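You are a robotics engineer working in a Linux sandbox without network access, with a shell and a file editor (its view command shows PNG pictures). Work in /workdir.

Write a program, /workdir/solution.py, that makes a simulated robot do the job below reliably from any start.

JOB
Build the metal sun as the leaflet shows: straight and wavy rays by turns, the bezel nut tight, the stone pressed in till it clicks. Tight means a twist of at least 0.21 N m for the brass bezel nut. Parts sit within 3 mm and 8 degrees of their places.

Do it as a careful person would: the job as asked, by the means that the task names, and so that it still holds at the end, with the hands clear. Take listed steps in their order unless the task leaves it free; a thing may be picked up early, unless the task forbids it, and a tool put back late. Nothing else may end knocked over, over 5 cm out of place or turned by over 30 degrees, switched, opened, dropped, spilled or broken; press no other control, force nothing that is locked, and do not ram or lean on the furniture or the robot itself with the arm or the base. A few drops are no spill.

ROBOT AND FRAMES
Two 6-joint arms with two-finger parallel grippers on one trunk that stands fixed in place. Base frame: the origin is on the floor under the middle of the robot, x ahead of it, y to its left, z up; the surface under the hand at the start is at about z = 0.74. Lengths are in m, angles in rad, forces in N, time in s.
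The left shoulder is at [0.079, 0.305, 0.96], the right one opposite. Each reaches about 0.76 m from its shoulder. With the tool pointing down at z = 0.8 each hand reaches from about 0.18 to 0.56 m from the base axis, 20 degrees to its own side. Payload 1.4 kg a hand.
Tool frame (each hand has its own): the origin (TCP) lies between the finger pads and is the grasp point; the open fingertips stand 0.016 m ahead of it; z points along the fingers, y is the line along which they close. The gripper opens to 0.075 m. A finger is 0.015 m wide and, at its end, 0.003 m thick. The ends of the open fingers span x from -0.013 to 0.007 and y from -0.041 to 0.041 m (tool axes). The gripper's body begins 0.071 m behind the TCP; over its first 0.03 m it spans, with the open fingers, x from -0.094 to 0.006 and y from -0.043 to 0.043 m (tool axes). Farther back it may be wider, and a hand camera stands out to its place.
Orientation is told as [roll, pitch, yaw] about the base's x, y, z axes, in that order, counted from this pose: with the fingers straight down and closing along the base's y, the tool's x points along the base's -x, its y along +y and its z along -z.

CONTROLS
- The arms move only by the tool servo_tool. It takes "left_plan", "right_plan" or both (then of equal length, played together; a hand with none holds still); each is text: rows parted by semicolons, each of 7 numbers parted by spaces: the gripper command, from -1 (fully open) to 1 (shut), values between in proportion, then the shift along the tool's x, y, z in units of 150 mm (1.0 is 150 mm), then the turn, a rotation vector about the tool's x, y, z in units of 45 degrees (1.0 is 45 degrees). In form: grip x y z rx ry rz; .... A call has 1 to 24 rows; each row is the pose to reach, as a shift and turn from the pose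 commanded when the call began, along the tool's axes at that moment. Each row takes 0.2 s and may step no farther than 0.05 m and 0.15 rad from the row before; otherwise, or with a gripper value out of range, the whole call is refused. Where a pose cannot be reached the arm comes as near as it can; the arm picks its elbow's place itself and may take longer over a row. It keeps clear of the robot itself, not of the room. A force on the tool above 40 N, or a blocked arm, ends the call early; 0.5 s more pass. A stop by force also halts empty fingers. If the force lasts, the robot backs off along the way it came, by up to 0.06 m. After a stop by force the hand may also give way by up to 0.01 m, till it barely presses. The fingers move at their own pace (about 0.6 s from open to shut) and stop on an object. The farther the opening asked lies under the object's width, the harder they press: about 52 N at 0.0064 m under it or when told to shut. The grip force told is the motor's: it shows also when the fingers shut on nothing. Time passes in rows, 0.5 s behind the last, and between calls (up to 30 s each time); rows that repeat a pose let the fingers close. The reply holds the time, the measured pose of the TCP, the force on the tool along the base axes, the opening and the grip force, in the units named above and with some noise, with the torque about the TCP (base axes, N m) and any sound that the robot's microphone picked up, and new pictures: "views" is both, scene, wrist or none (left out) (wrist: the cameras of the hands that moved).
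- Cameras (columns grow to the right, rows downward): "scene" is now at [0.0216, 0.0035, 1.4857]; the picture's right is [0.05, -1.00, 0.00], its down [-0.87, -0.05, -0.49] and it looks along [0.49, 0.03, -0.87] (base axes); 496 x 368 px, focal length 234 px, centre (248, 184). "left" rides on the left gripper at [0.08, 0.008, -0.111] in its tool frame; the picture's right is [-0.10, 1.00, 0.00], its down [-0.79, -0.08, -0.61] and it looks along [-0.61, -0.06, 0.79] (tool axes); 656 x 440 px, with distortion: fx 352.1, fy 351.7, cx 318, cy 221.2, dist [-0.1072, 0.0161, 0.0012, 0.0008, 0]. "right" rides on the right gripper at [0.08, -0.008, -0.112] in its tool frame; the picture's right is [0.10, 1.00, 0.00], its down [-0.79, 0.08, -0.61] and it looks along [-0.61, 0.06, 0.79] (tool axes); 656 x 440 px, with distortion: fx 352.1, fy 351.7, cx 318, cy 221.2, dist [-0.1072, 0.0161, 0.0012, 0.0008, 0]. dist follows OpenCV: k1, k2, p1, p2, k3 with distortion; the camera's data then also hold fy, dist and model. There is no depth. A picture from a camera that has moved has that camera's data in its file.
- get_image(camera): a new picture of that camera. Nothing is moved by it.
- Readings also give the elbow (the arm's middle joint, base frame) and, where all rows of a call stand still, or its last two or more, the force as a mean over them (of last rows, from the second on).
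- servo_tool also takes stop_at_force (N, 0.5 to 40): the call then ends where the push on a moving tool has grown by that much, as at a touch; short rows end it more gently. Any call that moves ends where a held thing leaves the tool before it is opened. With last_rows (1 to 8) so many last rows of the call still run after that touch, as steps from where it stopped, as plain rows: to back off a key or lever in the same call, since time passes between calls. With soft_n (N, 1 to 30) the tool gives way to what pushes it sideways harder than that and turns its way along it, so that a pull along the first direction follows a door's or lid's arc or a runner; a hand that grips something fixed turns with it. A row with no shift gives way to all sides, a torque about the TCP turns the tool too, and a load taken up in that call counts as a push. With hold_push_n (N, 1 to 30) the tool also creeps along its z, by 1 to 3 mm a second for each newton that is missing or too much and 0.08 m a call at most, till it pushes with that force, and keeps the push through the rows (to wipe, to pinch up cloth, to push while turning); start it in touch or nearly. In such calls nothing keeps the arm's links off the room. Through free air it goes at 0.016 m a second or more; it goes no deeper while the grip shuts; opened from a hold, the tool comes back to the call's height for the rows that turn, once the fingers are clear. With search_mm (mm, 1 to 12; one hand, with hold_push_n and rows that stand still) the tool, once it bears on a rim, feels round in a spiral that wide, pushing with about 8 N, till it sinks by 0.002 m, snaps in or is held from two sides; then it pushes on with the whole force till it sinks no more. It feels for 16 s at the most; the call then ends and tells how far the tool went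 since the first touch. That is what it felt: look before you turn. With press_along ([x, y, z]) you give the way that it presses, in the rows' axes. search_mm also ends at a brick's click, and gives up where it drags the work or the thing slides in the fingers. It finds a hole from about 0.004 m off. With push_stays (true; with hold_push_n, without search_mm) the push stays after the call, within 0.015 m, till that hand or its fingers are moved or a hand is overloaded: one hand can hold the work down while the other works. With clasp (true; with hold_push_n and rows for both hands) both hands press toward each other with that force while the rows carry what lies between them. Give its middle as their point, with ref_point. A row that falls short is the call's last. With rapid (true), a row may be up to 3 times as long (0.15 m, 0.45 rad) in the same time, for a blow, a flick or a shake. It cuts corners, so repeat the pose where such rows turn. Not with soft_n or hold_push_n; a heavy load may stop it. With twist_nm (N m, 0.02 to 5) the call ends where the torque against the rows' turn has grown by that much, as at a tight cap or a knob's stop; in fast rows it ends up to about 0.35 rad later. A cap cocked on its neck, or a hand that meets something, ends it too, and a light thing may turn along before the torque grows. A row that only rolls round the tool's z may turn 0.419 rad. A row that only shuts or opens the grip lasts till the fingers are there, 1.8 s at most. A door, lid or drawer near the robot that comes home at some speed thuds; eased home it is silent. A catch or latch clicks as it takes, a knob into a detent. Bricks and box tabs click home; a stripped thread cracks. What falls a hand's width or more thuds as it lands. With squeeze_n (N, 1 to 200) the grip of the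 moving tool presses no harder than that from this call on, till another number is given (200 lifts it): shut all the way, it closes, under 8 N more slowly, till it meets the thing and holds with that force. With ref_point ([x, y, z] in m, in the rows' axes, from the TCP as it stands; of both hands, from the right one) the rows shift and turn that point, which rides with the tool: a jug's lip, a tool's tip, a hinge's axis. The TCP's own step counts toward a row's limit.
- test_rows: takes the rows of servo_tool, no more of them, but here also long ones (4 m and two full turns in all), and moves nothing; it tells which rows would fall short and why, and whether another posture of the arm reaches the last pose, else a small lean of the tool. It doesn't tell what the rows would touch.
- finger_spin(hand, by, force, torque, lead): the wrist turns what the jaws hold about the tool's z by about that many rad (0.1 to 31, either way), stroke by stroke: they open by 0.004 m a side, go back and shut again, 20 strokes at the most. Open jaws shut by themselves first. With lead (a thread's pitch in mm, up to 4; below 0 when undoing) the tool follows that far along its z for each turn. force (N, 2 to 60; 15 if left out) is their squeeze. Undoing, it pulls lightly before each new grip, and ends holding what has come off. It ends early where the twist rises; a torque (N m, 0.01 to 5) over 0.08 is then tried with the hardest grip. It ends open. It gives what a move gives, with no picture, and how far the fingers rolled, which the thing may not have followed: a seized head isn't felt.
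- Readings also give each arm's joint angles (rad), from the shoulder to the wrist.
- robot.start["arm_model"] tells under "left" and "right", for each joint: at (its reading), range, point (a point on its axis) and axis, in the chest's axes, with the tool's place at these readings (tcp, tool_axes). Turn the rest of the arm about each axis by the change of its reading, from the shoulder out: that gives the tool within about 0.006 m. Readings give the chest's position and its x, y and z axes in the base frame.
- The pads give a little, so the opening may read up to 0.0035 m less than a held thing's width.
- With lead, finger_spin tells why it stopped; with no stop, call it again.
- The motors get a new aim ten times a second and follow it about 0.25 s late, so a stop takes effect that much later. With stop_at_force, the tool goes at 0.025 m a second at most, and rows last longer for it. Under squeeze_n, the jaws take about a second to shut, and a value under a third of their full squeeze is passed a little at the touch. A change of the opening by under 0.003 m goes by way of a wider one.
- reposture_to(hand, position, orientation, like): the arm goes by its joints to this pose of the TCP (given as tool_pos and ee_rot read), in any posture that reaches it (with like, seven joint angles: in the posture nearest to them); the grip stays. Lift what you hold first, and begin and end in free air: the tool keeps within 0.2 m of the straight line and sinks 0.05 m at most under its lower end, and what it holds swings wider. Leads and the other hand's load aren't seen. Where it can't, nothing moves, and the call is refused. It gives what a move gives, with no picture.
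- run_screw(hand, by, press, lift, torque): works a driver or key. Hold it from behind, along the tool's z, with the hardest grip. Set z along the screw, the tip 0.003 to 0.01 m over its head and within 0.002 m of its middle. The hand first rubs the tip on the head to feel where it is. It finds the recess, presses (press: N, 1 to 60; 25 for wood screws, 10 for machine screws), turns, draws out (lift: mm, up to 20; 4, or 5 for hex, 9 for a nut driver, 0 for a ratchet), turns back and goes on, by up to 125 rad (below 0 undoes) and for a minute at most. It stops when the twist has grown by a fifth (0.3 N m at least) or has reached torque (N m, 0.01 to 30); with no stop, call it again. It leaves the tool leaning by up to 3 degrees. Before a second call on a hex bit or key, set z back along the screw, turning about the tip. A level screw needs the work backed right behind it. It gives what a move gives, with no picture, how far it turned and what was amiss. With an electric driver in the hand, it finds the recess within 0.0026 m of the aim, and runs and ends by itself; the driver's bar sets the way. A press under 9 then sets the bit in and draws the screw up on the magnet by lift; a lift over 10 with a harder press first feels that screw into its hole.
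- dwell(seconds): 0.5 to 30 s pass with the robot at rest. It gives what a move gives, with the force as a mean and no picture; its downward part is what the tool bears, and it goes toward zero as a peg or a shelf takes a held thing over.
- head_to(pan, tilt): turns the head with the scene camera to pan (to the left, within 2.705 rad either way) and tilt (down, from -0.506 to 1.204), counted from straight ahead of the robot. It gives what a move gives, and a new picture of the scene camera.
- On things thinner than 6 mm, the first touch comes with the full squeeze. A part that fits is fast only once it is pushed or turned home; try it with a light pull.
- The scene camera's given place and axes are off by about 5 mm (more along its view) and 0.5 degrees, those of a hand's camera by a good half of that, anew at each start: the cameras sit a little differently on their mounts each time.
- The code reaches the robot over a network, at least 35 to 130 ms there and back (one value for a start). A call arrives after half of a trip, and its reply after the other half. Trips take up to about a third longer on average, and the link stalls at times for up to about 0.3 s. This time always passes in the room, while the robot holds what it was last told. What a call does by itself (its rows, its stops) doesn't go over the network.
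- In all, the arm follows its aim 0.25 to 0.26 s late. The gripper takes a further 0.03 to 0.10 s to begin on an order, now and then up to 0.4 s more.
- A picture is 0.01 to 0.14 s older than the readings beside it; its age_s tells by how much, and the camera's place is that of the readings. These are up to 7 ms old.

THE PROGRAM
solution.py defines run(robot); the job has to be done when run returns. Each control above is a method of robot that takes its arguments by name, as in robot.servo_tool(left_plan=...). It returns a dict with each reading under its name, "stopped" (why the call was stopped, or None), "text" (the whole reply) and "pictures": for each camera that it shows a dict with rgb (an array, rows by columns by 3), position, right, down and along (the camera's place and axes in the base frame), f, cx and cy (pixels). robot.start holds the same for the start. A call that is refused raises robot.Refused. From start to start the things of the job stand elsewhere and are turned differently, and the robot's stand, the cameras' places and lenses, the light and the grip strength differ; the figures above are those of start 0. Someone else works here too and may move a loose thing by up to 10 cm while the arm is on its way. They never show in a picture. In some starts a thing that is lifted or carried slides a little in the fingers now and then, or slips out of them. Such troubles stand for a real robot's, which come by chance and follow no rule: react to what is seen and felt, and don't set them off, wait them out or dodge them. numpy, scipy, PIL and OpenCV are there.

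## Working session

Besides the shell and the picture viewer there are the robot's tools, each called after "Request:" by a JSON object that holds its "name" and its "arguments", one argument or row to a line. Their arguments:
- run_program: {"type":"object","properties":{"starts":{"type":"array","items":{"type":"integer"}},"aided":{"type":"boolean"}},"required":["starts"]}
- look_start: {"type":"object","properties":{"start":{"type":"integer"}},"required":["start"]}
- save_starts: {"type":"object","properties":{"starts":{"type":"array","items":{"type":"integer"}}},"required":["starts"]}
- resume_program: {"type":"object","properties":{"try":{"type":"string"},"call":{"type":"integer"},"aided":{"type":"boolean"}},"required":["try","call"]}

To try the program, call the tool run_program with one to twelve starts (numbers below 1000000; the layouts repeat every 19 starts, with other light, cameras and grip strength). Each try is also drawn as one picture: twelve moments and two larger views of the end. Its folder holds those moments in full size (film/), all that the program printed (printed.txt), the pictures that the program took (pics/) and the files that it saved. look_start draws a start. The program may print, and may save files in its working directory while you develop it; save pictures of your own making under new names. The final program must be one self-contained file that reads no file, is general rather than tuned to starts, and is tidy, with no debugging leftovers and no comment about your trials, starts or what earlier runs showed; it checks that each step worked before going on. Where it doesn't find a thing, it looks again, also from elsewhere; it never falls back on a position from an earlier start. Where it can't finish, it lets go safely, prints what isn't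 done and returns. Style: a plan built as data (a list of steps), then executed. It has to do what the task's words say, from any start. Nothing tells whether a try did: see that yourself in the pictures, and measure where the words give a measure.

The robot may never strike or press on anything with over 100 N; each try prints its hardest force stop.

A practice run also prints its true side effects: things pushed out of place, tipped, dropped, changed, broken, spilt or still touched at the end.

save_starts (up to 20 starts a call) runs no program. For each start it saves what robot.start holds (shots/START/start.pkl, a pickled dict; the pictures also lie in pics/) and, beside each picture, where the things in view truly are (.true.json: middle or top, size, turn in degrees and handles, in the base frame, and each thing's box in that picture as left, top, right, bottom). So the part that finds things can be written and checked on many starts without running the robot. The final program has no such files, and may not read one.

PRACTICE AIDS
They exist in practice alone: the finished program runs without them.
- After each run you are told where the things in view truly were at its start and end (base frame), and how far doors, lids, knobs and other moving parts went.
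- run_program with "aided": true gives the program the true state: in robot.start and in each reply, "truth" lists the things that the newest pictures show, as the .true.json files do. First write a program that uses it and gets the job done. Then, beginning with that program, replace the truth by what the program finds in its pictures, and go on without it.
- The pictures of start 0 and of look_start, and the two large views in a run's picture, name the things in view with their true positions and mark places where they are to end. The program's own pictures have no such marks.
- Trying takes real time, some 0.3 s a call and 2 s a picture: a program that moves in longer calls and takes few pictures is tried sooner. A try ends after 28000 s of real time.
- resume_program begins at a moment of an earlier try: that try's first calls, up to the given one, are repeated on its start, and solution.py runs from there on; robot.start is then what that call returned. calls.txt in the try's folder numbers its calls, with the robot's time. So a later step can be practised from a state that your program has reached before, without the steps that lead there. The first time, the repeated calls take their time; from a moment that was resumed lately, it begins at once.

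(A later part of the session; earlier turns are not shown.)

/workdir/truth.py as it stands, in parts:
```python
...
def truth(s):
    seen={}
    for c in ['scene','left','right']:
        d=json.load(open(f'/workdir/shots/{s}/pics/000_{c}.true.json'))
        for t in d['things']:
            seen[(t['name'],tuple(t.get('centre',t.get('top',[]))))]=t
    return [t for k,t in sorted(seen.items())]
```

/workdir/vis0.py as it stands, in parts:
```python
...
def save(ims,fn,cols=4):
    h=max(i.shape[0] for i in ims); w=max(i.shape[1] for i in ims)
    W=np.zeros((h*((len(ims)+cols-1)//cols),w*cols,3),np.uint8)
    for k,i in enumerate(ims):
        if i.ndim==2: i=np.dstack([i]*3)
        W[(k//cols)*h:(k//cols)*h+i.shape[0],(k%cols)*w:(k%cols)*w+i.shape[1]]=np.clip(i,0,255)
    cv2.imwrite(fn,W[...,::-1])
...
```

```bash
cd /workdir; ls; cat devlib.py; cat vis0.py
```

```text
devlib.py
e1.py
e2.py
e3.py
e4.py
e5.py
f1.py
f2.py
f3.py
f4.py
f5.py
f6.py
f7.py
f8.py
f9.py
fit0.py
hubfits.pkl
kin.py
mont.py
pics
runs
shapefit.py
shots
solution.py
start0
straight_obs.pkl
truth.py
truth_all.txt
v
vis0.py
wavy_obs.pkl
import numpy as np, pickle, cv2, time
from scipy.spatial.transform import Rotation as Rot
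np.set_printoptions(suppress=True,linewidth=200)
R0=np.diag([-1.,1,-1])
def rv(v): return Rot.from_rotvec(v).as_matrix()
def rvec(R): return Rot.from_matrix(R).as_rotvec()
def ori(yaw,pitch=0,roll=0): return Rot.from_euler('xyz',np.radians([roll,pitch,yaw])).as_matrix()@R0
IDX=[0,1,3,4,5,6]
class Arm:
    def __init__(s,m,chest=(0,0,0.96)):
        s.at=np.array(m['at'])[IDX]; s.rng=np.array(m['range'])[IDX]
        s.pt=np.array(m['point'])[IDX]+chest; s.ax=np.array(m['axis'])[IDX]; s.ax/=np.linalg.norm(s.ax,axis=1)[:,None]
        s.tcp=np.array(m['tcp'])+chest; s.R=Rot.from_matrix(np.array(m['tool_axes']).T).as_matrix()
    def fk(s,q,jac=False):
        R=np.eye(3); t=np.zeros(3); A=[];P=[]
        Rs=Rot.from_rotvec(s.ax*(q-s.at)[:,None]).as_matrix()
        for i in range(6):
            A.append(R@s.ax[i]); P.append(R@s.pt[i]+t)
            t=t+R@(s.pt[i]-Rs[i]@s.pt[i]); R=R@Rs[i]
        p=R@s.tcp+t; Rt=R@s.R
        if jac:
            A=np.array(A);P=np.array(P)
            return p,Rt,np.vstack([np.cross(A,p-P).T,A.T])
        return p,Rt
    def ik(s,p,R,q0=None,margin=0.05):
        q=s.at.copy() if q0 is None else q0.copy()
        lo=s.rng[:,0]+margin; hi=s.rng[:,1]-margin; lo[2]=0.3
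        for it in range(80):
            p1,R1,J=s.fk(q,True)
            e=np.r_[p-p1,rvec(R@R1.T)]
            if np.abs(e).max()<1e-6: return q,True
            dq=np.linalg.solve(J.T@J+1e-5*np.eye(6),J.T@e)
            dq*=min(1,0.4/np.abs(dq).max())
            q=np.clip(q+dq,lo,hi)
        return q,False
class Dev:
    def __init__(s,robot):
        s.f=open('dbg.txt','w'); s.r=robot; s.last=robot.start; s.log=[('start',{},robot.start)]
        am=robot.start.get('arm_model') or pickle.load(open('/workdir/shots/0/start.pkl','rb'))['arm_model']
        s.arm={h:Arm(am[h]) for h in ('left','right')}
        s.cmd={h:s.pose(h) for h in ('left','right')}; s.grip={'left':-1,'right':-1}
    def pose(s,h):
        return np.array(s.last[h+'_tool_pos']),Rot.from_euler('xyz',s.last[h+'_ee_rot']).as_matrix()@R0
    def q(s,h): return np.array(s.last[h+'_joint angles'])[IDX]
    def call(s,name,tag='',**k):
        r=getattr(s.r,name)(**k)
        s.log.append((name+':'+tag,k,r))
        if 'left_tool_pos' in r: s.last=r
        return r
    def p(s,*a): print(*a,file=s.f,flush=True)
    def save(s): pickle.dump(s.log,open('log.pkl','wb'))
    def play(s,h,poses,tag='',**k):
        while poses:
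            part,poses=poses[:24],poses[24:]
            p0,Rc=s.cmd[h]
            plan='; '.join(' '.join('%.6f'%v for v in [s.grip[h],*(Rc.T@(p-p0)/0.15),*(rvec(Rc.T@R)/(np.pi/4))]) for p,R in part)
            kk={a:b for a,b in k.items() if not (poses and a=='views')}
            r=s.call('servo_tool',tag,**{h+'_plan':plan},**kk)
            p,R=s.cmd[h]=part[-1]
            if r['stopped']: s.cmd[h]=s.pose(h); break
        pm,Rm=s.pose(h)
        qc,_=s.arm[h].ik(p,R,s.q(h))
        s.p(len(s.log)-1,tag,h[0],'cmd',p.round(4),'err',((pm-p)*1000).round(1),'rot',np.degrees(rvec(Rm@R.T)).round(1),'dq',((s.q(h)-qc)*1000).round(0),'F',r[h+'_force'],'w',r[h+'_gripper_width'],r[h+'_gripper_force'],r['stopped'] or '','t',r['clock'],[v for a,v in r.items() if 'reach' in a or 'sound' in a or 'hear' in a] or '')
        return r
    def move(s,h,p=None,R=None,g=None,step=0.03,hold=1,tag='',**k):
        p0,Rc=s.cmd[h]
        p=p0 if p is None else np.array(p,float); R=Rc if R is None else R
        if g is not None: s.grip[h]=g
        A=s.arm[h]
        q0,_=A.ik(p0,Rc,s.q(h),0.0)
        q1,ok=A.ik(p,R,q0)
        if not ok:
            for q6 in (-1.5,0,1.5):
                qs=A.at.copy(); qs[5]=q6; q1,ok=A.ik(p,R,qs)
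                if ok: break
        if not ok: print('UNREACHABLE',tag,p); return None
        d=p-p0; w=rvec(Rc.T@R)
        if np.abs(q1-q0).max()<0.4:
            n=int(max(1,np.ceil(np.linalg.norm(d)/step),np.ceil(np.linalg.norm(w)/0.13)))
            poses=[(p0+d*(i+1)/n,Rc@rv(w*(i+1)/n)) for i in range(n)]
        else:
            n=1
            while True:
                poses=[A.fk(q0+(q1-q0)*i/n) for i in range(n+1)]
                if all(np.linalg.norm(a[0]-b[0])<step and np.linalg.norm(rvec(a[1].T@b[1]))<0.13 for a,b in zip(poses,poses[1:])): break
                n+=1
            poses=poses[1:]
            zmin=min(p0[2],p[2])
            poses=[(np.r_[a[:2],max(a[2],zmin)],b) for a,b in poses]
        return s.play(h,poses+[(p,R)]*hold,tag,**k)
import numpy as np, cv2, pickle
from scipy.spatial.transform import Rotation as Rot
np.set_printoptions(suppress=True,linewidth=200)
def rv(v): return Rot.from_rotvec(v).as_matrix()
def rvec(R): return Rot.from_matrix(R).as_rotvec()
def T(R=np.eye(3),p=(0,0,0)):
    M=np.eye(4); M[:3,:3]=R; M[:3,3]=p; return M
def inv(M): return T(M[:3,:3].T,-M[:3,:3].T@M[:3,3])
def app(M,P): return P@M[:3,:3].T+M[:3,3]
def rz(a): return rv([0,0,a])
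def campose(c): return T(Rot.from_matrix(np.array([c['right'],c['down'],c['along']]).T).as_matrix(),c['position'])
def proj(c,P):
    x=P[...,0]/P[...,2]; y=P[...,1]/P[...,2]
    k1,k2,p1,p2,k3=c.get('dist',np.zeros(5)); r2=x*x+y*y; g=1+r2*(k1+r2*(k2+r2*k3))
    return np.stack([c['f']*(x*g+2*p1*x*y+p2*(r2+2*x*x))+c['cx'],c.get('fy',c['f'])*(y*g+p1*(r2+2*y*y)+2*p2*x*y)+c['cy']],-1)
def rect(c,Tco,z,half,res,ctr=(0,0)):
    hx,hy=(half,half) if np.isscalar(half) else half
    gx=np.arange(-hx,hx,res)+ctr[0]; gy=np.arange(-hy,hy,res)+ctr[1]; X,Y=np.meshgrid(gx,gy[::-1])
    uv=proj(c,app(Tco,np.stack([X,Y,X*0+z],-1))).astype(np.float32)
    return cv2.remap(c['rgb'],uv[...,0],uv[...,1],cv2.INTER_CUBIC)
def save(ims,fn,cols=4):
    h=max(i.shape[0] for i in ims); w=max(i.shape[1] for i in ims)
    W=np.zeros((h*((len(ims)+cols-1)//cols),w*cols,3),np.uint8)
    for k,i in enumerate(ims):
        if i.ndim==2: i=np.dstack([i]*3)
        W[(k//cols)*h:(k//cols)*h+i.shape[0],(k%cols)*w:(k%cols)*w+i.shape[1]]=np.clip(i,0,255)
    cv2.imwrite(fn,W[...,::-1])
def views(run,tag):
    L=pickle.load(open(f'/workdir/runs/{run}/log.pkl','rb')); out=[]
    for n,k,r in L:
        if n.endswith(':'+tag):
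            for h,c in r['pictures'].items():
                if h!='scene': out.append((h,c,r))
    return out,L[0][2]
```

```bash
cd /workdir; cat fit0.py; cat f6.py; cat f9.py; cat e5.py
```

```text
from vis0 import *
from scipy.spatial import cKDTree
MM=1e-3
class Shape:
    def __init__(s,faces,gap=1.2,like=None):
        allv=np.concatenate([np.array(f,float) for f in faces])
        if like is not None:
            s.__dict__.update(like.__dict__); V=allv[s.first]*MM
            s.P=V[s.a]*(1-s.t)+V[s.b]*s.t; return
        _,s.first,idx=np.unique(allv.round(4)+0.0,axis=0,return_index=True,return_inverse=True)
        V=allv[s.first]*MM; tris=[]; edges={}; k=0
        for f in faces:
            ids=list(dict.fromkeys(idx.ravel()[k:k+len(f)])); k+=len(f)
            if len(ids)<3: continue
            n=np.cross(V[ids],np.roll(V[ids],-1,0)).sum(0)
            if np.linalg.norm(n)<1e-10: continue
            n/=np.linalg.norm(n)
            tris+=[(ids[0],a,b) for a,b in zip(ids[1:],ids[2:])]
            for a,b in zip(ids,ids[1:]+ids[:1]): edges.setdefault((min(a,b),max(a,b)),[]).append(n)
        rows=[]
        for (a,b),ns in edges.items():
            if len(ns)!=2 or ns[0]@ns[1]>0.9999: continue
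            L=np.linalg.norm(V[a]-V[b]); m=max(1,round(L/(gap*MM)))
            rows+=[(a,b,(i+.5)/m,L/m,*ns[0],*ns[1]) for i in range(m)]
        r=np.array(rows); s.a=r[:,0].astype(int); s.b=r[:,1].astype(int); s.t=r[:,2:3]; s.len=r[:,3]; s.n1=r[:,4:7]; s.n2=r[:,7:10]
        s.P=V[s.a]*(1-s.t)+V[s.b]*s.t; s.D=V[s.b]-V[s.a]; s.D/=np.linalg.norm(s.D,axis=1)[:,None]
        s.crease=(s.n1*s.n2).sum(1)<0.85; s.tri=V[np.array(tris)]; s.V=V
    def visible(s,eye):
        v=eye-s.P; f1=(s.n1*v).sum(1)>0; f2=(s.n2*v).sum(1)>0
        k=np.flatnonzero((f1!=f2)|(s.crease&f1))
        a,b,c=(s.tri-eye).transpose(1,0,2); det=(a*np.cross(b,c)).sum(1); fr=det<-1e-14
        a,b,c,det=a[fr],b[fr],c[fr],det[fr,None]
        d=-v[k]; w=[d@(np.cross(p,q)/det).T for p,q in ((b,c),(c,a),(a,b))]
        hid=((w[0]>0)&(w[1]>0)&(w[2]>0)&(w[0]+w[1]+w[2]>1.002)).any(1)
        return k[~hid]
def loft(rings,caps=True):
    F=[[a[i],a[(i+1)%len(a)],b[(i+1)%len(a)],b[i]] for a,b in zip(rings,rings[1:]) for i in range(len(a))]
    return F+([list(rings[0])[::-1],list(rings[-1])] if caps else [])
def turned(prof,n=40):
    t=np.arange(n)*2*np.pi/n
    return loft([np.c_[r*np.cos(t),r*np.sin(t),t*0+z] for r,z in prof])
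def hub_faces(ri=31,wi=7.2,wo=6,c=0.8,zf=3,H=9,rs=3.5,zs=29,cz=0.8,R=46):
    def rim(w,z,k): return rz(k*np.pi/5)@[np.sqrt(R*R-w*w),w,z]
    def inn(r,w,z,k): return rz(k*np.pi/5)@[r,w,z]
    def mid(z,k): return rz((k+.5)*np.pi/5)@[R,0,z]
    F=[];top=[]
    for k in range(10):
        rings=[[rim(-wo-e,z,k),inn(ri-e,-wi-e,z,k),inn(ri-e,wi+e,z,k),rim(wo+e,z,k)] for e,z in ((0,zf),(0,H-cz),(c,H))]
        for a,b in zip(rings,rings[1:]): F+=[[a[i],a[i+1],b[i+1],b[i]] for i in range(3)]
        F.append([rim(0,zf,k)]+rings[0][::-1])
        top+=rings[2][1:3]
        F.append([mid(H,k),rim(-wo-c,H,k+1),inn(ri-c,-wi-c,H,k+1),rings[2][2],rings[2][3]])
        for s,j in ((1,k),(-1,k+1)):
            f=[mid(0,k),mid(H,k),rim(s*(wo+c),H,j),rim(s*wo,H-cz,j),rim(s*wo,zf,j),rim(s*wo,0,j)]
            g=[rim(s*wo,0,j),rim(s*wo,zf,j),rim(0,zf,j),rim(0,0,j)]
            F+=[f[::s],g[::s]]
            F.append([(0,0,0),rim(0,0,j),rim(s*wo,0,j),mid(0,k)][::-s])
    return F+[top]+turned([(rs,H),(rs,zs-1),(rs-1,zs)],16)
def edgels(rgb,lo=2.0):
    f=cv2.GaussianBlur(rgb.astype(np.float32),(0,0),0.7)
    f=f@np.array([[.33,.4,.27],[.55,.15,-.7],[.7,-.9,.2]],np.float32).T
    gx=cv2.Scharr(f,-1,1,0)/32; gy=cv2.Scharr(f,-1,0,1)/32
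    xx,yy,xy=(gx*gx).sum(2),(gy*gy).sum(2),(gx*gy).sum(2)
    th=.5*np.arctan2(2*xy,xx-yy); m=np.sqrt(.5*(xx+yy+np.hypot(xx-yy,2*xy)))
    Y,X=np.mgrid[:m.shape[0],:m.shape[1]].astype(np.float32); nx,ny=np.cos(th),np.sin(th)
    a=cv2.remap(m,X-nx,Y-ny,cv2.INTER_LINEAR); b=cv2.remap(m,X+nx,Y+ny,cv2.INTER_LINEAR)
    k=(m>a)&(m>=b)&(m>max(lo,2.5*np.median(m)))
    k[:2]=k[-2:]=False; k[:,:2]=k[:,-2:]=False
    off=.5*(a[k]-b[k])/(a[k]+b[k]-2*m[k]); n=np.c_[nx[k],ny[k]]
    return np.c_[X[k],Y[k]]+off[:,None]*n,n,m[k]
def prep(c):
    if 'E' not in c:
        E=edgels(c['rgb']); f=cv2.GaussianBlur(c['rgb'],(0,0),1).astype(int)
        dark=((f.max(2)<70)&(f.max(2)-f.min(2)<14)).astype(np.uint8)
        dark=cv2.dilate(cv2.morphologyEx(dark,cv2.MORPH_OPEN,np.ones((3,3))),np.ones((9,9)))
        k=dark[E[0][:,1].round().astype(int),E[0][:,0].round().astype(int)]==0
        c['E']=[e[k] for e in E]; c['dark']=dark
    return c['E']
def match(c,sh,M,k,rad):
    xy,n,m=prep(c)
    P=app(M,sh.P[k]); uv=proj(c,P); t=proj(c,P+1e-4*sh.D[k]@M[:3,:3].T)-uv; t/=np.linalg.norm(t,axis=1)[:,None]+1e-12
    N=np.c_[-t[:,1],t[:,0]]
    d,j=cKDTree(uv).query(xy,k=6,distance_upper_bound=rad+2)
    e=np.flatnonzero(np.isfinite(d[:,0])); d,j=d[e],np.minimum(j[e],len(k)-1)
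    dv=xy[e,None]-uv[j]; r=(dv*N[j]).sum(2); al=np.abs((dv*t[j]).sum(2))
    cost=np.abs(r)+0.1*al+100*(np.abs((N[j]*n[e,None]).sum(2))<0.9)+100*~np.isfinite(d)+100*(al>2.2)
    b=cost.argmin(1); i=np.arange(len(e)); ok=cost[i,b]<rad
    j=j[i,b][ok]; e=e[ok]
    return k[j],xy[e],N[j],np.minimum(m[e]/10,1)
def jac(c,sh,M,j,xy,N):
    P=app(M,sh.P[j]); uv=proj(c,P); r=((xy-uv)*N).sum(1)
    G=np.stack([((proj(c,P+1e-5*M[:3,i])-uv)*N).sum(1)/1e-5 for i in range(3)],1)
    return r,np.c_[G,np.cross(sh.P[j],G)]
def fit(c,sh,M,rads=(8,6,4,3,2,1.5,1.5,1.2),sig=(.02,.02,.02,.1,.1,.3)):
    M0=M.copy(); W0=np.diag(1/np.square(sig))
    for it,rad in enumerate(rads):
        if it%3==0: k=sh.visible(inv(M)[:3,3])
        j,xy,N,w=match(c,sh,M,k,rad)
        for _ in range(2):
            r,J=jac(c,sh,M,j,xy,N); ww=w/(1+(r/(rad/3))**2)/(rad/1.2)**2/4
            D=inv(M)@M0; e=np.r_[D[:3,3],rvec(D[:3,:3])]
            H=J.T@(J*ww[:,None]); x=np.linalg.solve(H+W0,J.T@(ww*r)+W0@e)
            M=M@T(rv(x[3:]),x[:3])
    return M,(w*np.exp(-r*r/0.5)).sum(),H
def draw(c,sh,M,s=3,pad=15,col=(255,0,255)):
    k=sh.visible(inv(M)[:3,3]); uv=proj(c,app(M,sh.P[k]))
    x0,y0=np.maximum(uv.min(0)-pad,0).astype(int); x1,y1=(uv.max(0)+pad).astype(int)
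    im=cv2.resize(c['rgb'][y0:y1,x0:x1],None,fx=s,fy=s,interpolation=cv2.INTER_CUBIC)
    for u,v in (uv-[x0,y0]+.5)*s-.5: cv2.circle(im,(int(round(u)),int(round(v))),1 if s>3 else 0,col,-1)
    return im
XS=(0,3,8,12,16,19,22,25,29,33,36,39,42,46,51,55,58,62)
def ray_faces(L=72,tl=15.2,ti=6.5,to=4.5,t0=2,t1=8,w=9,wt=1,xk=22,h=8,ht=8,r1=10.5,r2=10.5,rt=8.5,x1=3,x2=8,**cs):
    xs=np.array(XS if cs else (0,x1,x2,xk,72.),float); xs[-1]=L
    cy=[cs.get('c%d'%x,0) for x in XS] if cs else xs*0
    rings=[]
    for x,c in zip(xs,cy):
        hw=np.interp(x,[xk,L],[w,wt]); hs=np.interp(x,[xk,L],[h,ht]); r=np.interp(x,[x1,x2,xk,L],[h,r1,r2,rt])
        rings.append([(x,c+hw,0),(x,c+hw,hs),(x,c,r),(x,c-hw,hs),(x,c-hw,0)])
    tab=[[(x,u,t0),(x,u,t1),(x,-u,t1),(x,-u,t0)] for x,u in ((-tl,ti),(0,to))]
    return loft(tab)[:-1]+loft(rings)
from shapefit import *
from devlib import Arm,IDX,R0
from scipy.optimize import least_squares
res=pickle.load(open('hubfits.pkl','rb'))
MOUNT={'right':T(rv([-0.534,-0.484,1.4155]),[0.0803,-0.0077,-0.1113]),'left':T(rv([-0.496,-0.547,1.602]),[0.0803,0.0077,-0.1113])}
def tool(r,h): return T(Rot.from_euler('xyz',r[h+'_ee_rot']).as_matrix()@R0,r[h+'_tool_pos'])
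def dif(A,B):
    D=inv(A)@B; return np.r_[D[:3,3]*1000,np.degrees(rvec(D[:3,:3]))]
def camof(A,h,r,x):
    q=np.array(r[h+'_joint angles'])[IDX]; a=A.fk(q+x[:6]); b=A.fk(q); t=tool(r,h)
    return T(a[1]@b[1].T@t[:3,:3],t[:3,3]+a[0]-b[0])@T(rv(x[9:12]),x[6:9])@MOUNT[h]
def nut_faces(R=15.8,hk=10.5,rb=15,H=16,ri=13.2,zf=12): return turned([(R,0),(R,hk),(rb,hk),(rb,H),(ri,H),(ri,zf)])
def stone_faces(R=13,h=10,r1=11,h1=12.5,r2=6,h2=14.4): return turned([(R,0),(R,h),(r1,h1),(r2,h2),(.5,15)])
def plate_faces(R=45,h=2,rb=21.5,hb=5,H=13.5,rh=4.4): return turned([(R,0),(R,h),(rb,hb),(rb,H),(rh,H),(rh,0)],48)[:-1]
if __name__=='__main__':
  X={}
  for run in ['004_start0','004_start2']:
    for h in ['left','right']:
        O=[o for o in res if o['run']==run and o['h']==h]; A=Arm(O[0]['start']['arm_model'][h])
        f=lambda x:np.r_[np.ravel([dif(o['To'],camof(A,h,o['r'],x)@o['M'])/[1,1,1,.3,.3,.3] for o in O]),x/np.r_[[.01]*3,[.05]*3,[.003]*3,[.005]*3]]
        X[run,h]=A,least_squares(f,np.zeros(12),x_scale=.01).x; print(run,h,(X[run,h][1]*1e3).round(1))
  ims=[]
  for tag,fn in (('nut',nut_faces),('stone',stone_faces),('plate',plate_faces)):
    par=dict(zip(fn.__code__.co_varnames,fn.__defaults__)); sh=Shape(fn(**par)); obs=[]
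    for run in ['004_start0','004_start2']:
        V,s=views(run,tag); t=[t for t in s['truth'] if tag in t['name']][0]
        for h,c,r in V:
            M=inv(camof(*X[run,h][:1],h,r,X[run,h][1]))@T(p=[*t['centre'][:2],.74])
            M,sc,_=max((fit(c,sh,M@T(p=[a,b,0]),(5,4,3,2,1.5),(.004,.004,.001,.003,.003,1e-5)) for a in (-.002,0,.002) for b in (-.002,0,.002)),key=lambda f:f[1])
            obs.append(dict(c=c,M=M))
    par=shapefit(fn,par,[k for k in par if k!='R'],obs,8,1.5,(.004,.004,.0005,.001,.001,1e-5),prior=10)
    sh=Shape(fn(**par)); ims+=[draw(o['c'],sh,o['M'],2 if tag=='plate' else 4,6) for o in obs[0:8:2]]
  save(ims,'v/a.png',4)
from shapefit import *
from f6 import MOUNT
def finger_faces(z0=16,f0=6,b0=-3,t0=2.6,z1=-4,f1=6,b1=-22,t1=6.5,z2=-58,f2=6,b2=-60,t2=26,y1=0,y2=0):
    return loft([[(f,y,z),(b,y,z),(b,y+t,z),(f,y+t,z)] for z,f,b,t,y in ((z0,f0,b0,t0,0),(z1,f1,b1,t1,y1),(z2,f2,b2,t2,y2))])
def jaws(w):
    def fn(**par):
        F=finger_faces(**par)
        return [np.array(f)+[0,w/2,0] for f in F]+[((np.array(f)+[0,w/2,0])*[1,-1,1])[::-1] for f in F]
    return fn
if __name__=='__main__':
    obs=[]
    for s in range(19):
        r=pickle.load(open(f'shots/{s}/start.pkl','rb'))
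        for h in ('left','right'):
            c=r['pictures'][h]; c['E']=edgels(c['rgb']); obs.append(dict(c=c,M=inv(MOUNT[h]),h=h,s=s))
    par=dict(zip(finger_faces.__code__.co_varnames,finger_faces.__defaults__)); fn=jaws(75)
    S=(.003,.003,.003,.004,.004,.004)
    for rnd in range(6):
        sh=Shape(fn(**par))
        for o in obs:
            o['M'],o['score'],_=max((fit(o['c'],sh,inv(MOUNT[o['h']])@T(p=[a,b,0]),(14,10,8,6,4,3,2,1.5),S) for a,b in ((0,0),(.003,0),(-.003,0))),key=lambda f:f[1])
        par=shapefit(fn,par,[k for k in par if k not in ('z0','f0','z2')],obs,4,[4,3,3,2,1.5,1.5][rnd],(.001,.001,.001,.0005,.0005,.0005),prior=3)
        D=np.array([np.r_[(MOUNT[o['h']]@o['M'])[:3,3]*1e3,rvec((MOUNT[o['h']]@o['M'])[:3,:3])*1e3] for o in obs]); print(D[::2].mean(0).round(1),D[1::2].mean(0).round(1),D.std(0).round(1))
    print([int(o['score']) for o in obs]); print(D[[0,1,4,5]].round(1))
    sh=Shape(fn(**par))
    save([draw(o['c'],sh,o['M'],2,5,(255,255,0)) for o in obs[4:6]],'v/a.png',1)
def run(robot):
    d=Dev(robot); rng=np.random.default_rng(1)
    park={'left':([0.17,0.56,0.98],ori(60)),'right':([0.17,-0.56,0.98],ori(-60))}
    try:
        for h in park: d.move(h,*park[h],step=.045)
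        r=d.call('head_to','scene',pan=0.0,tilt=1.05)
        T=[t for t in r['truth'] if any(k in t['name'] for k in ('ray','hub','plate','nut','stone'))]
        hub=[t for t in T if 'hub' in t['name']]
        for h,sg in (('right',-1),('left',1)):
            base=np.array([0.06,0.3*sg])
            for t in sorted([t for t in T if t['centre'][1]*sg>0 or t in hub],key=lambda t:-sg*t['centre'][1]):
                c=np.array(t['centre']); az=np.degrees(np.arctan2(c[1]-base[1],c[0]-base[0]))
                for tr in range(300):
                    y=rng.uniform(-110,110)*(1 if c[0]<0.55 else 0.5); R=ori(az+y,-rng.uniform(0,min(40,tr)))
                    p=np.r_[c[:2],0.805]-0.01*(c-np.r_[base,0])*[1,1,0]
                    qs=d.arm[h].at.copy(); qs[5]=-np.radians(y)
                    if d.arm[h].ik(p,R,qs)[1]:
                        if d.cmd[h][0][2]>0.9: d.move(h,p+[-.03,0,.06],R,step=.045)
                        d.move(h,p,R,views='wrist',tag='part',step=.04); d.log[-1][1]['target']=t; break
            d.move(h,d.cmd[h][0]+[-.06,0,.06]); d.move(h,*park[h],step=.045)
    finally: d.save()
```

View /workdir/start0/pics/000_scene.png

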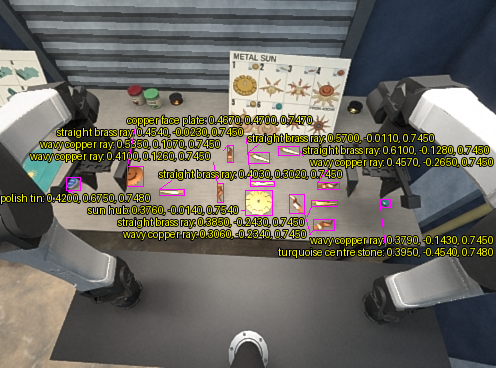

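```bash
cd /workdir; cat f3.py; cat shapefit.py; cat f1.py; cat truth.py; python -c "
from truth import *
for t in truth(0): print(t)
"; ls runs
```

```text
from fit0 import *
from devlib import Arm,IDX,R0
from scipy.optimize import least_squares
res=pickle.load(open('hubfits.pkl','rb'))
MOUNT={'right':T(rv([-0.534,-0.484,1.4155]),[0.0803,-0.0077,-0.1113]),'left':T(rv([-0.496,-0.547,1.602]),[0.0803,0.0077,-0.1113])}
def tool(r,h): return T(Rot.from_euler('xyz',r[h+'_ee_rot']).as_matrix()@R0,r[h+'_tool_pos'])
def dif(A,B):
    D=inv(A)@B; return np.r_[D[:3,3]*1000,np.degrees(rvec(D[:3,:3]))]
def joints(A,q):
    R=np.eye(3); t=np.zeros(3); AX=[];P=[]
    Rs=Rot.from_rotvec(A.ax*(q-A.at)[:,None]).as_matrix()
    for i in range(6):
        AX.append(R@A.ax[i]); P.append(R@A.pt[i]+t); t=t+R@(A.pt[i]-Rs[i]@A.pt[i]); R=R@Rs[i]
    return np.array(AX),np.array(P),R@A.tcp+t,R@A.R
def grav(A,q):
    AX,P,p,R=joints(A,q)
    com=[None,(P[1]+P[2])/2,(P[2]+P[3])/2,P[4],P[5],p+R@[-0.035,0,-0.09]]; m=[0,1.4,1.0,.45,.4,.8]
    return np.array([sum(m[j]*AX[i]@np.cross(com[j]-P[i],[0,0,-9.8]) for j in range(max(i,1),6)) for i in range(6)])
for run in ['004_start0','004_start2']:
  L=pickle.load(open(f'runs/{run}/log.pkl','rb'))
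  for h in ['right','left']:
    O=[o for o in res if o['run']==run and o['h']==h]; A=Arm(O[0]['start']['arm_model'][h])
    for o in O:
        o['q']=np.array(o['r'][h+'_joint angles'])[IDX]; o['g']=grav(A,o['q']); o['tool']=tool(o['r'],h); o['J']=A.fk(o['q'],True)[2]
        i=[k for k,l in enumerate(L) if l[2].get('clock')==o['r']['clock']][0]
        o['s']=np.tanh((o['q']-np.array(L[i-1][2][h+'_joint angles'])[IDX])/0.02)
    raw=np.array([dif(o['tool']@MOUNT[h],o['To']@inv(o['M'])) for o in O]); print(run,h,'raw mean',raw.mean(0).round(1),'sd',raw.std(0).round(1))
    def resid(x,use):
        out=[]
        for o in O:
            dq=x[:6]+(x[12:18]*o['g'] if 'g' in use else 0)+(x[18:24]*o['s'] if 's' in use else 0)+(x[27:33]*np.tanh(o['g']/.1) if 'b' in use else 0)
            a=A.fk(o['q']+dq); b=A.fk(o['q'])
            Tt=T(a[1]@b[1].T@o['tool'][:3,:3],o['tool'][:3,3]+a[0]-b[0])
            cam=Tt@T(rv(x[9:12]),x[6:9])@MOUNT[h]
            H=o['To']@T(rz(x[26]),[x[24],x[25],0])
            out.append(dif(H,cam@o['M'])/[1,1,1,.3,.3,.3])
        return np.r_[np.ravel(out),x/np.r_[[.05]*6,[.004]*3,[.01]*3,[.02]*6,[.02]*6,.0005,.0005,.006,[.02]*6]]
    for use in ['','g','s','gs','gsb']:
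        x=least_squares(resid,np.zeros(33),args=(use,),loss='soft_l1',x_scale=0.01).x
        e=resid(x,use)[:-33].reshape(-1,6)*[1,1,1,.3,.3,.3]
        print('  %4s'%use,'rms',np.sqrt((e**2).mean(0)).round(2),'dq',(x[:6]*1e3).round(0),'mount',(x[6:12]*1e3).round(1),'g',(x[12:18]*1e3).round(1) if 'g' in use else '','s',(x[18:24]*1e3).round(1) if 's' in use else '',(x[27:]*1e3).round(0) if 'b' in use else '')
from fit0 import *
def shapefit(faces,par,free,obs,iters=6,rad=1.5,posesig=None,intr=False,prior=3.0):
    par=dict(par); p0=dict(par)
    for it in range(iters):
        sh=Shape(faces(**par)); alt=[Shape(faces(**{**par,k:par[k]+0.01}),like=sh) for k in free]
        n=len(free)+(5 if intr else 0); A=np.zeros((n,n)); b=np.zeros(n); tot=0; cnt=0; ss=0
        for o in obs:
            c=o['c']
            if posesig is not None: o['M'],o['score'],_=fit(c,sh,o['M'],(rad*1.3,rad,rad),posesig)
            M=o['M']; j,xy,N,w=match(c,sh,M,sh.visible(inv(M)[:3,3]),rad)
            r,J=jac(c,sh,M,j,xy,N); w=w/(1+(r/(rad/3))**2)
            K=np.stack([(J[:,:3]*(a.P[j]-sh.P[j])).sum(1)/0.01 for a in alt],1) if free else np.zeros((len(j),0))
            if intr:
                d=xy-[c['cx'],c['cy']]; r2=(d*d).sum(1)/352**2
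                K=np.c_[K,N[:,0]*d[:,0]/352,N[:,1]*d[:,1]/352,N,(N*d).sum(1)*r2*.01]
            KW=K.T*w; A+=KW@K; b+=KW@r
            if posesig is not None:
                Hi=np.linalg.inv((J.T*w)@J+np.diag(1/np.square(posesig))); B=KW@J
                A-=B@Hi@B.T; b-=B@Hi@((J.T*w)@r)
            tot+=(w*np.exp(-r*r/.5)).sum(); cnt+=w.sum(); ss+=(w*r*r).sum()
        x=np.linalg.solve(A+np.eye(n)*prior,b)
        for k,v in zip(free,x): par[k]+=float(np.clip(v*1.3,-.5,.5))
        if it==iters-1 or intr: print(int(tot),round(np.sqrt(ss/cnt),3),{k:round(par[k],2) for k in free},x[len(free):].round(2))
    return par
from fit0 import *
import time
sh=Shape(hub_faces()); print(len(sh.P),len(sh.tri))
res=[]
for run in ['004_start0','004_start2']:
    V,s=views(run,'hub'); t=[t for t in s['truth'] if t['name']=='sun hub'][0]
    To=T(rz(np.radians(t['yaw'])),[*t['centre'][:2],0.74])
    for h,c,r in V:
        t0=time.time()
        M=inv(campose(c))@To
        im=rect(c,M,0.007,0.075,0.001).astype(np.float32)
        g=np.clip(((im[...,0]-im[...,2])/(im.sum(2)+30)-0.06)/0.06,-1,1); g[im.min(2)>215]=.5; g[im.max(2)<60]=0
        Y,X=np.mgrid[-54:55,-54:55]; rr=np.hypot(X,Y); tp=np.where(rr<46,1.,np.where(rr<54,-1.,0)).astype(np.float32)
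        sc=cv2.matchTemplate(g,tp,cv2.TM_CCORR); y,x=np.unravel_index(sc.argmax(),sc.shape)
        M=M@T(p=[(x+54-75)*MM,(74-y-54)*MM,0])
        best=max((fit(c,sh,M@T(rz(a)),(10,8,6,6,4,4,3,2,1.5,1.5,1.2)) for a in (-.06,0,.06)),key=lambda f:f[1])
        best=fit(c,sh,best[0],(4,3,2,1.5,1.2,1.2))
        res.append(dict(run=run,h=h,c=c,r=r,M=best[0],score=best[1],To=To,start=s))
    print([int(x['score']) for x in res],time.time()-t0)
pickle.dump(res,open('hubfits.pkl','wb'))
save([draw(x['c'],sh,x['M'],3) for x in res[1::15]],'v/a.png',3)
import json,glob
def truth(s):
    seen={}
    for c in ['scene','left','right']:
        d=json.load(open(f'/workdir/shots/{s}/pics/000_{c}.true.json'))
        for t in d['things']:
            seen[(t['name'],tuple(t.get('centre',t.get('top',[]))))]=t
    return [t for k,t in sorted(seen.items())]
{'name': 'brass bezel nut', 'centre': [0.447, -0.344, 0.748], 'size': [0.032, 0.032, 0.016], 'yaw': -73.0, 'tilt': 0, 'foot_top_z': [0.74, 0.756], 'box': [228, 181, 257, 210]}
{'name': 'copper face plate', 'centre': [0.467, 0.47, 0.747], 'size': [0.09, 0.09, 0.014], 'yaw': 27.0, 'tilt': 0, 'foot_top_z': [0.74, 0.753]}
{'name': 'polish tin', 'centre': [0.42, 0.675, 0.748], 'size': [0.052, 0.052, 0.017], 'yaw': -98.0, 'tilt': 0, 'foot_top_z': [0.74, 0.757]}
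{'name': 'straight brass ray', 'centre': [0.385, -0.243, 0.745], 'size': [0.087, 0.018, 0.01], 'yaw': -91.0, 'tilt': 0, 'foot_top_z': [0.74, 0.751], 'box': [293, 146, 371, 165]}
{'name': 'straight brass ray', 'centre': [0.403, 0.302, 0.745], 'size': [0.087, 0.018, 0.01], 'yaw': 90.0, 'tilt': 0, 'foot_top_z': [0.74, 0.751]}
{'name': 'straight brass ray', 'centre': [0.454, -0.023, 0.745], 'size': [0.087, 0.018, 0.01], 'yaw': -88.0, 'tilt': 0, 'foot_top_z': [0.74, 0.751], 'box': [461, 212, 529, 227]}
{'name': 'straight brass ray', 'centre': [0.57, -0.011, 0.745], 'size': [0.087, 0.018, 0.01], 'yaw': -114.0, 'tilt': 0, 'foot_top_z': [0.74, 0.751]}
{'name': 'straight brass ray', 'centre': [0.61, -0.128, 0.745], 'size': [0.087, 0.018, 0.01], 'yaw': -112.0, 'tilt': 0, 'foot_top_z': [0.74, 0.751], 'box': [365, 285, 395, 305]}
{'name': 'sun hub', 'centre': [0.376, -0.014, 0.754], 'size': [0.092, 0.092, 0.029], 'yaw': -94.0, 'tilt': 0, 'foot_top_z': [0.74, 0.769], 'box': [485, 126, 567, 201]}
{'name': 'turquoise centre stone', 'centre': [0.395, -0.454, 0.748], 'size': [0.026, 0.026, 0.015], 'yaw': 55.0, 'tilt': 0, 'foot_top_z': [0.74, 0.755], 'box': [133, 136, 160, 161]}
{'name': 'wavy copper ray', 'centre': [0.306, -0.234, 0.745], 'size': [0.077, 0.023, 0.01], 'yaw': -67.0, 'tilt': 0, 'foot_top_z': [0.74, 0.75], 'box': [313, 64, 389, 100]}
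{'name': 'wavy copper ray', 'centre': [0.379, -0.143, 0.745], 'size': [0.077, 0.023, 0.01], 'yaw': 29.0, 'tilt': 0, 'foot_top_z': [0.74, 0.75], 'box': [403, 125, 432, 185]}
{'name': 'wavy copper ray', 'centre': [0.41, 0.126, 0.745], 'size': [0.077, 0.023, 0.01], 'yaw': -173.0, 'tilt': 0, 'foot_top_z': [0.74, 0.75], 'box': [594, 173, 625, 226]}
{'name': 'wavy copper ray', 'centre': [0.457, -0.265, 0.745], 'size': [0.077, 0.023, 0.01], 'yaw': -83.0, 'tilt': 0, 'foot_top_z': [0.74, 0.75], 'box': [276, 196, 338, 214]}
{'name': 'wavy copper ray', 'centre': [0.585, 0.107, 0.745], 'size': [0.077, 0.023, 0.01], 'yaw': 6.0, 'tilt': 0, 'foot_top_z': [0.74, 0.75], 'box': [527, 275, 552, 311]}
002_start0
003_start0
004_start0
004_start2
005_start2
006_start0
006_start1
006_start13
006_start16
006_start3
006_start8
```

```bash
cd /workdir; cat > t1.py <<'E'
from vis0 import *
ims=[]
for s in (0,1,3,8,13,16):
    L=pickle.load(open(f'runs/006_start{s}/log.pkl','rb'))
    r=[r for n,k,r in L if n.endswith(':scene')][0]
    ims.append(r['pictures']['scene']['rgb'])
save(ims,'v/a.png',3)
L=pickle.load(open(f'runs/006_start1/log.pkl','rb'))
ims=[cv2.resize(c['rgb'],None,fx=.55,fy=.55,interpolation=cv2.INTER_AREA) for n,k,r in L if n.endswith(':part') and 'target' in k for h,c in r['pictures'].items()]
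save(ims[:12],'v/b.png',4)
E
python t1.py
```

```text
(no output)
```

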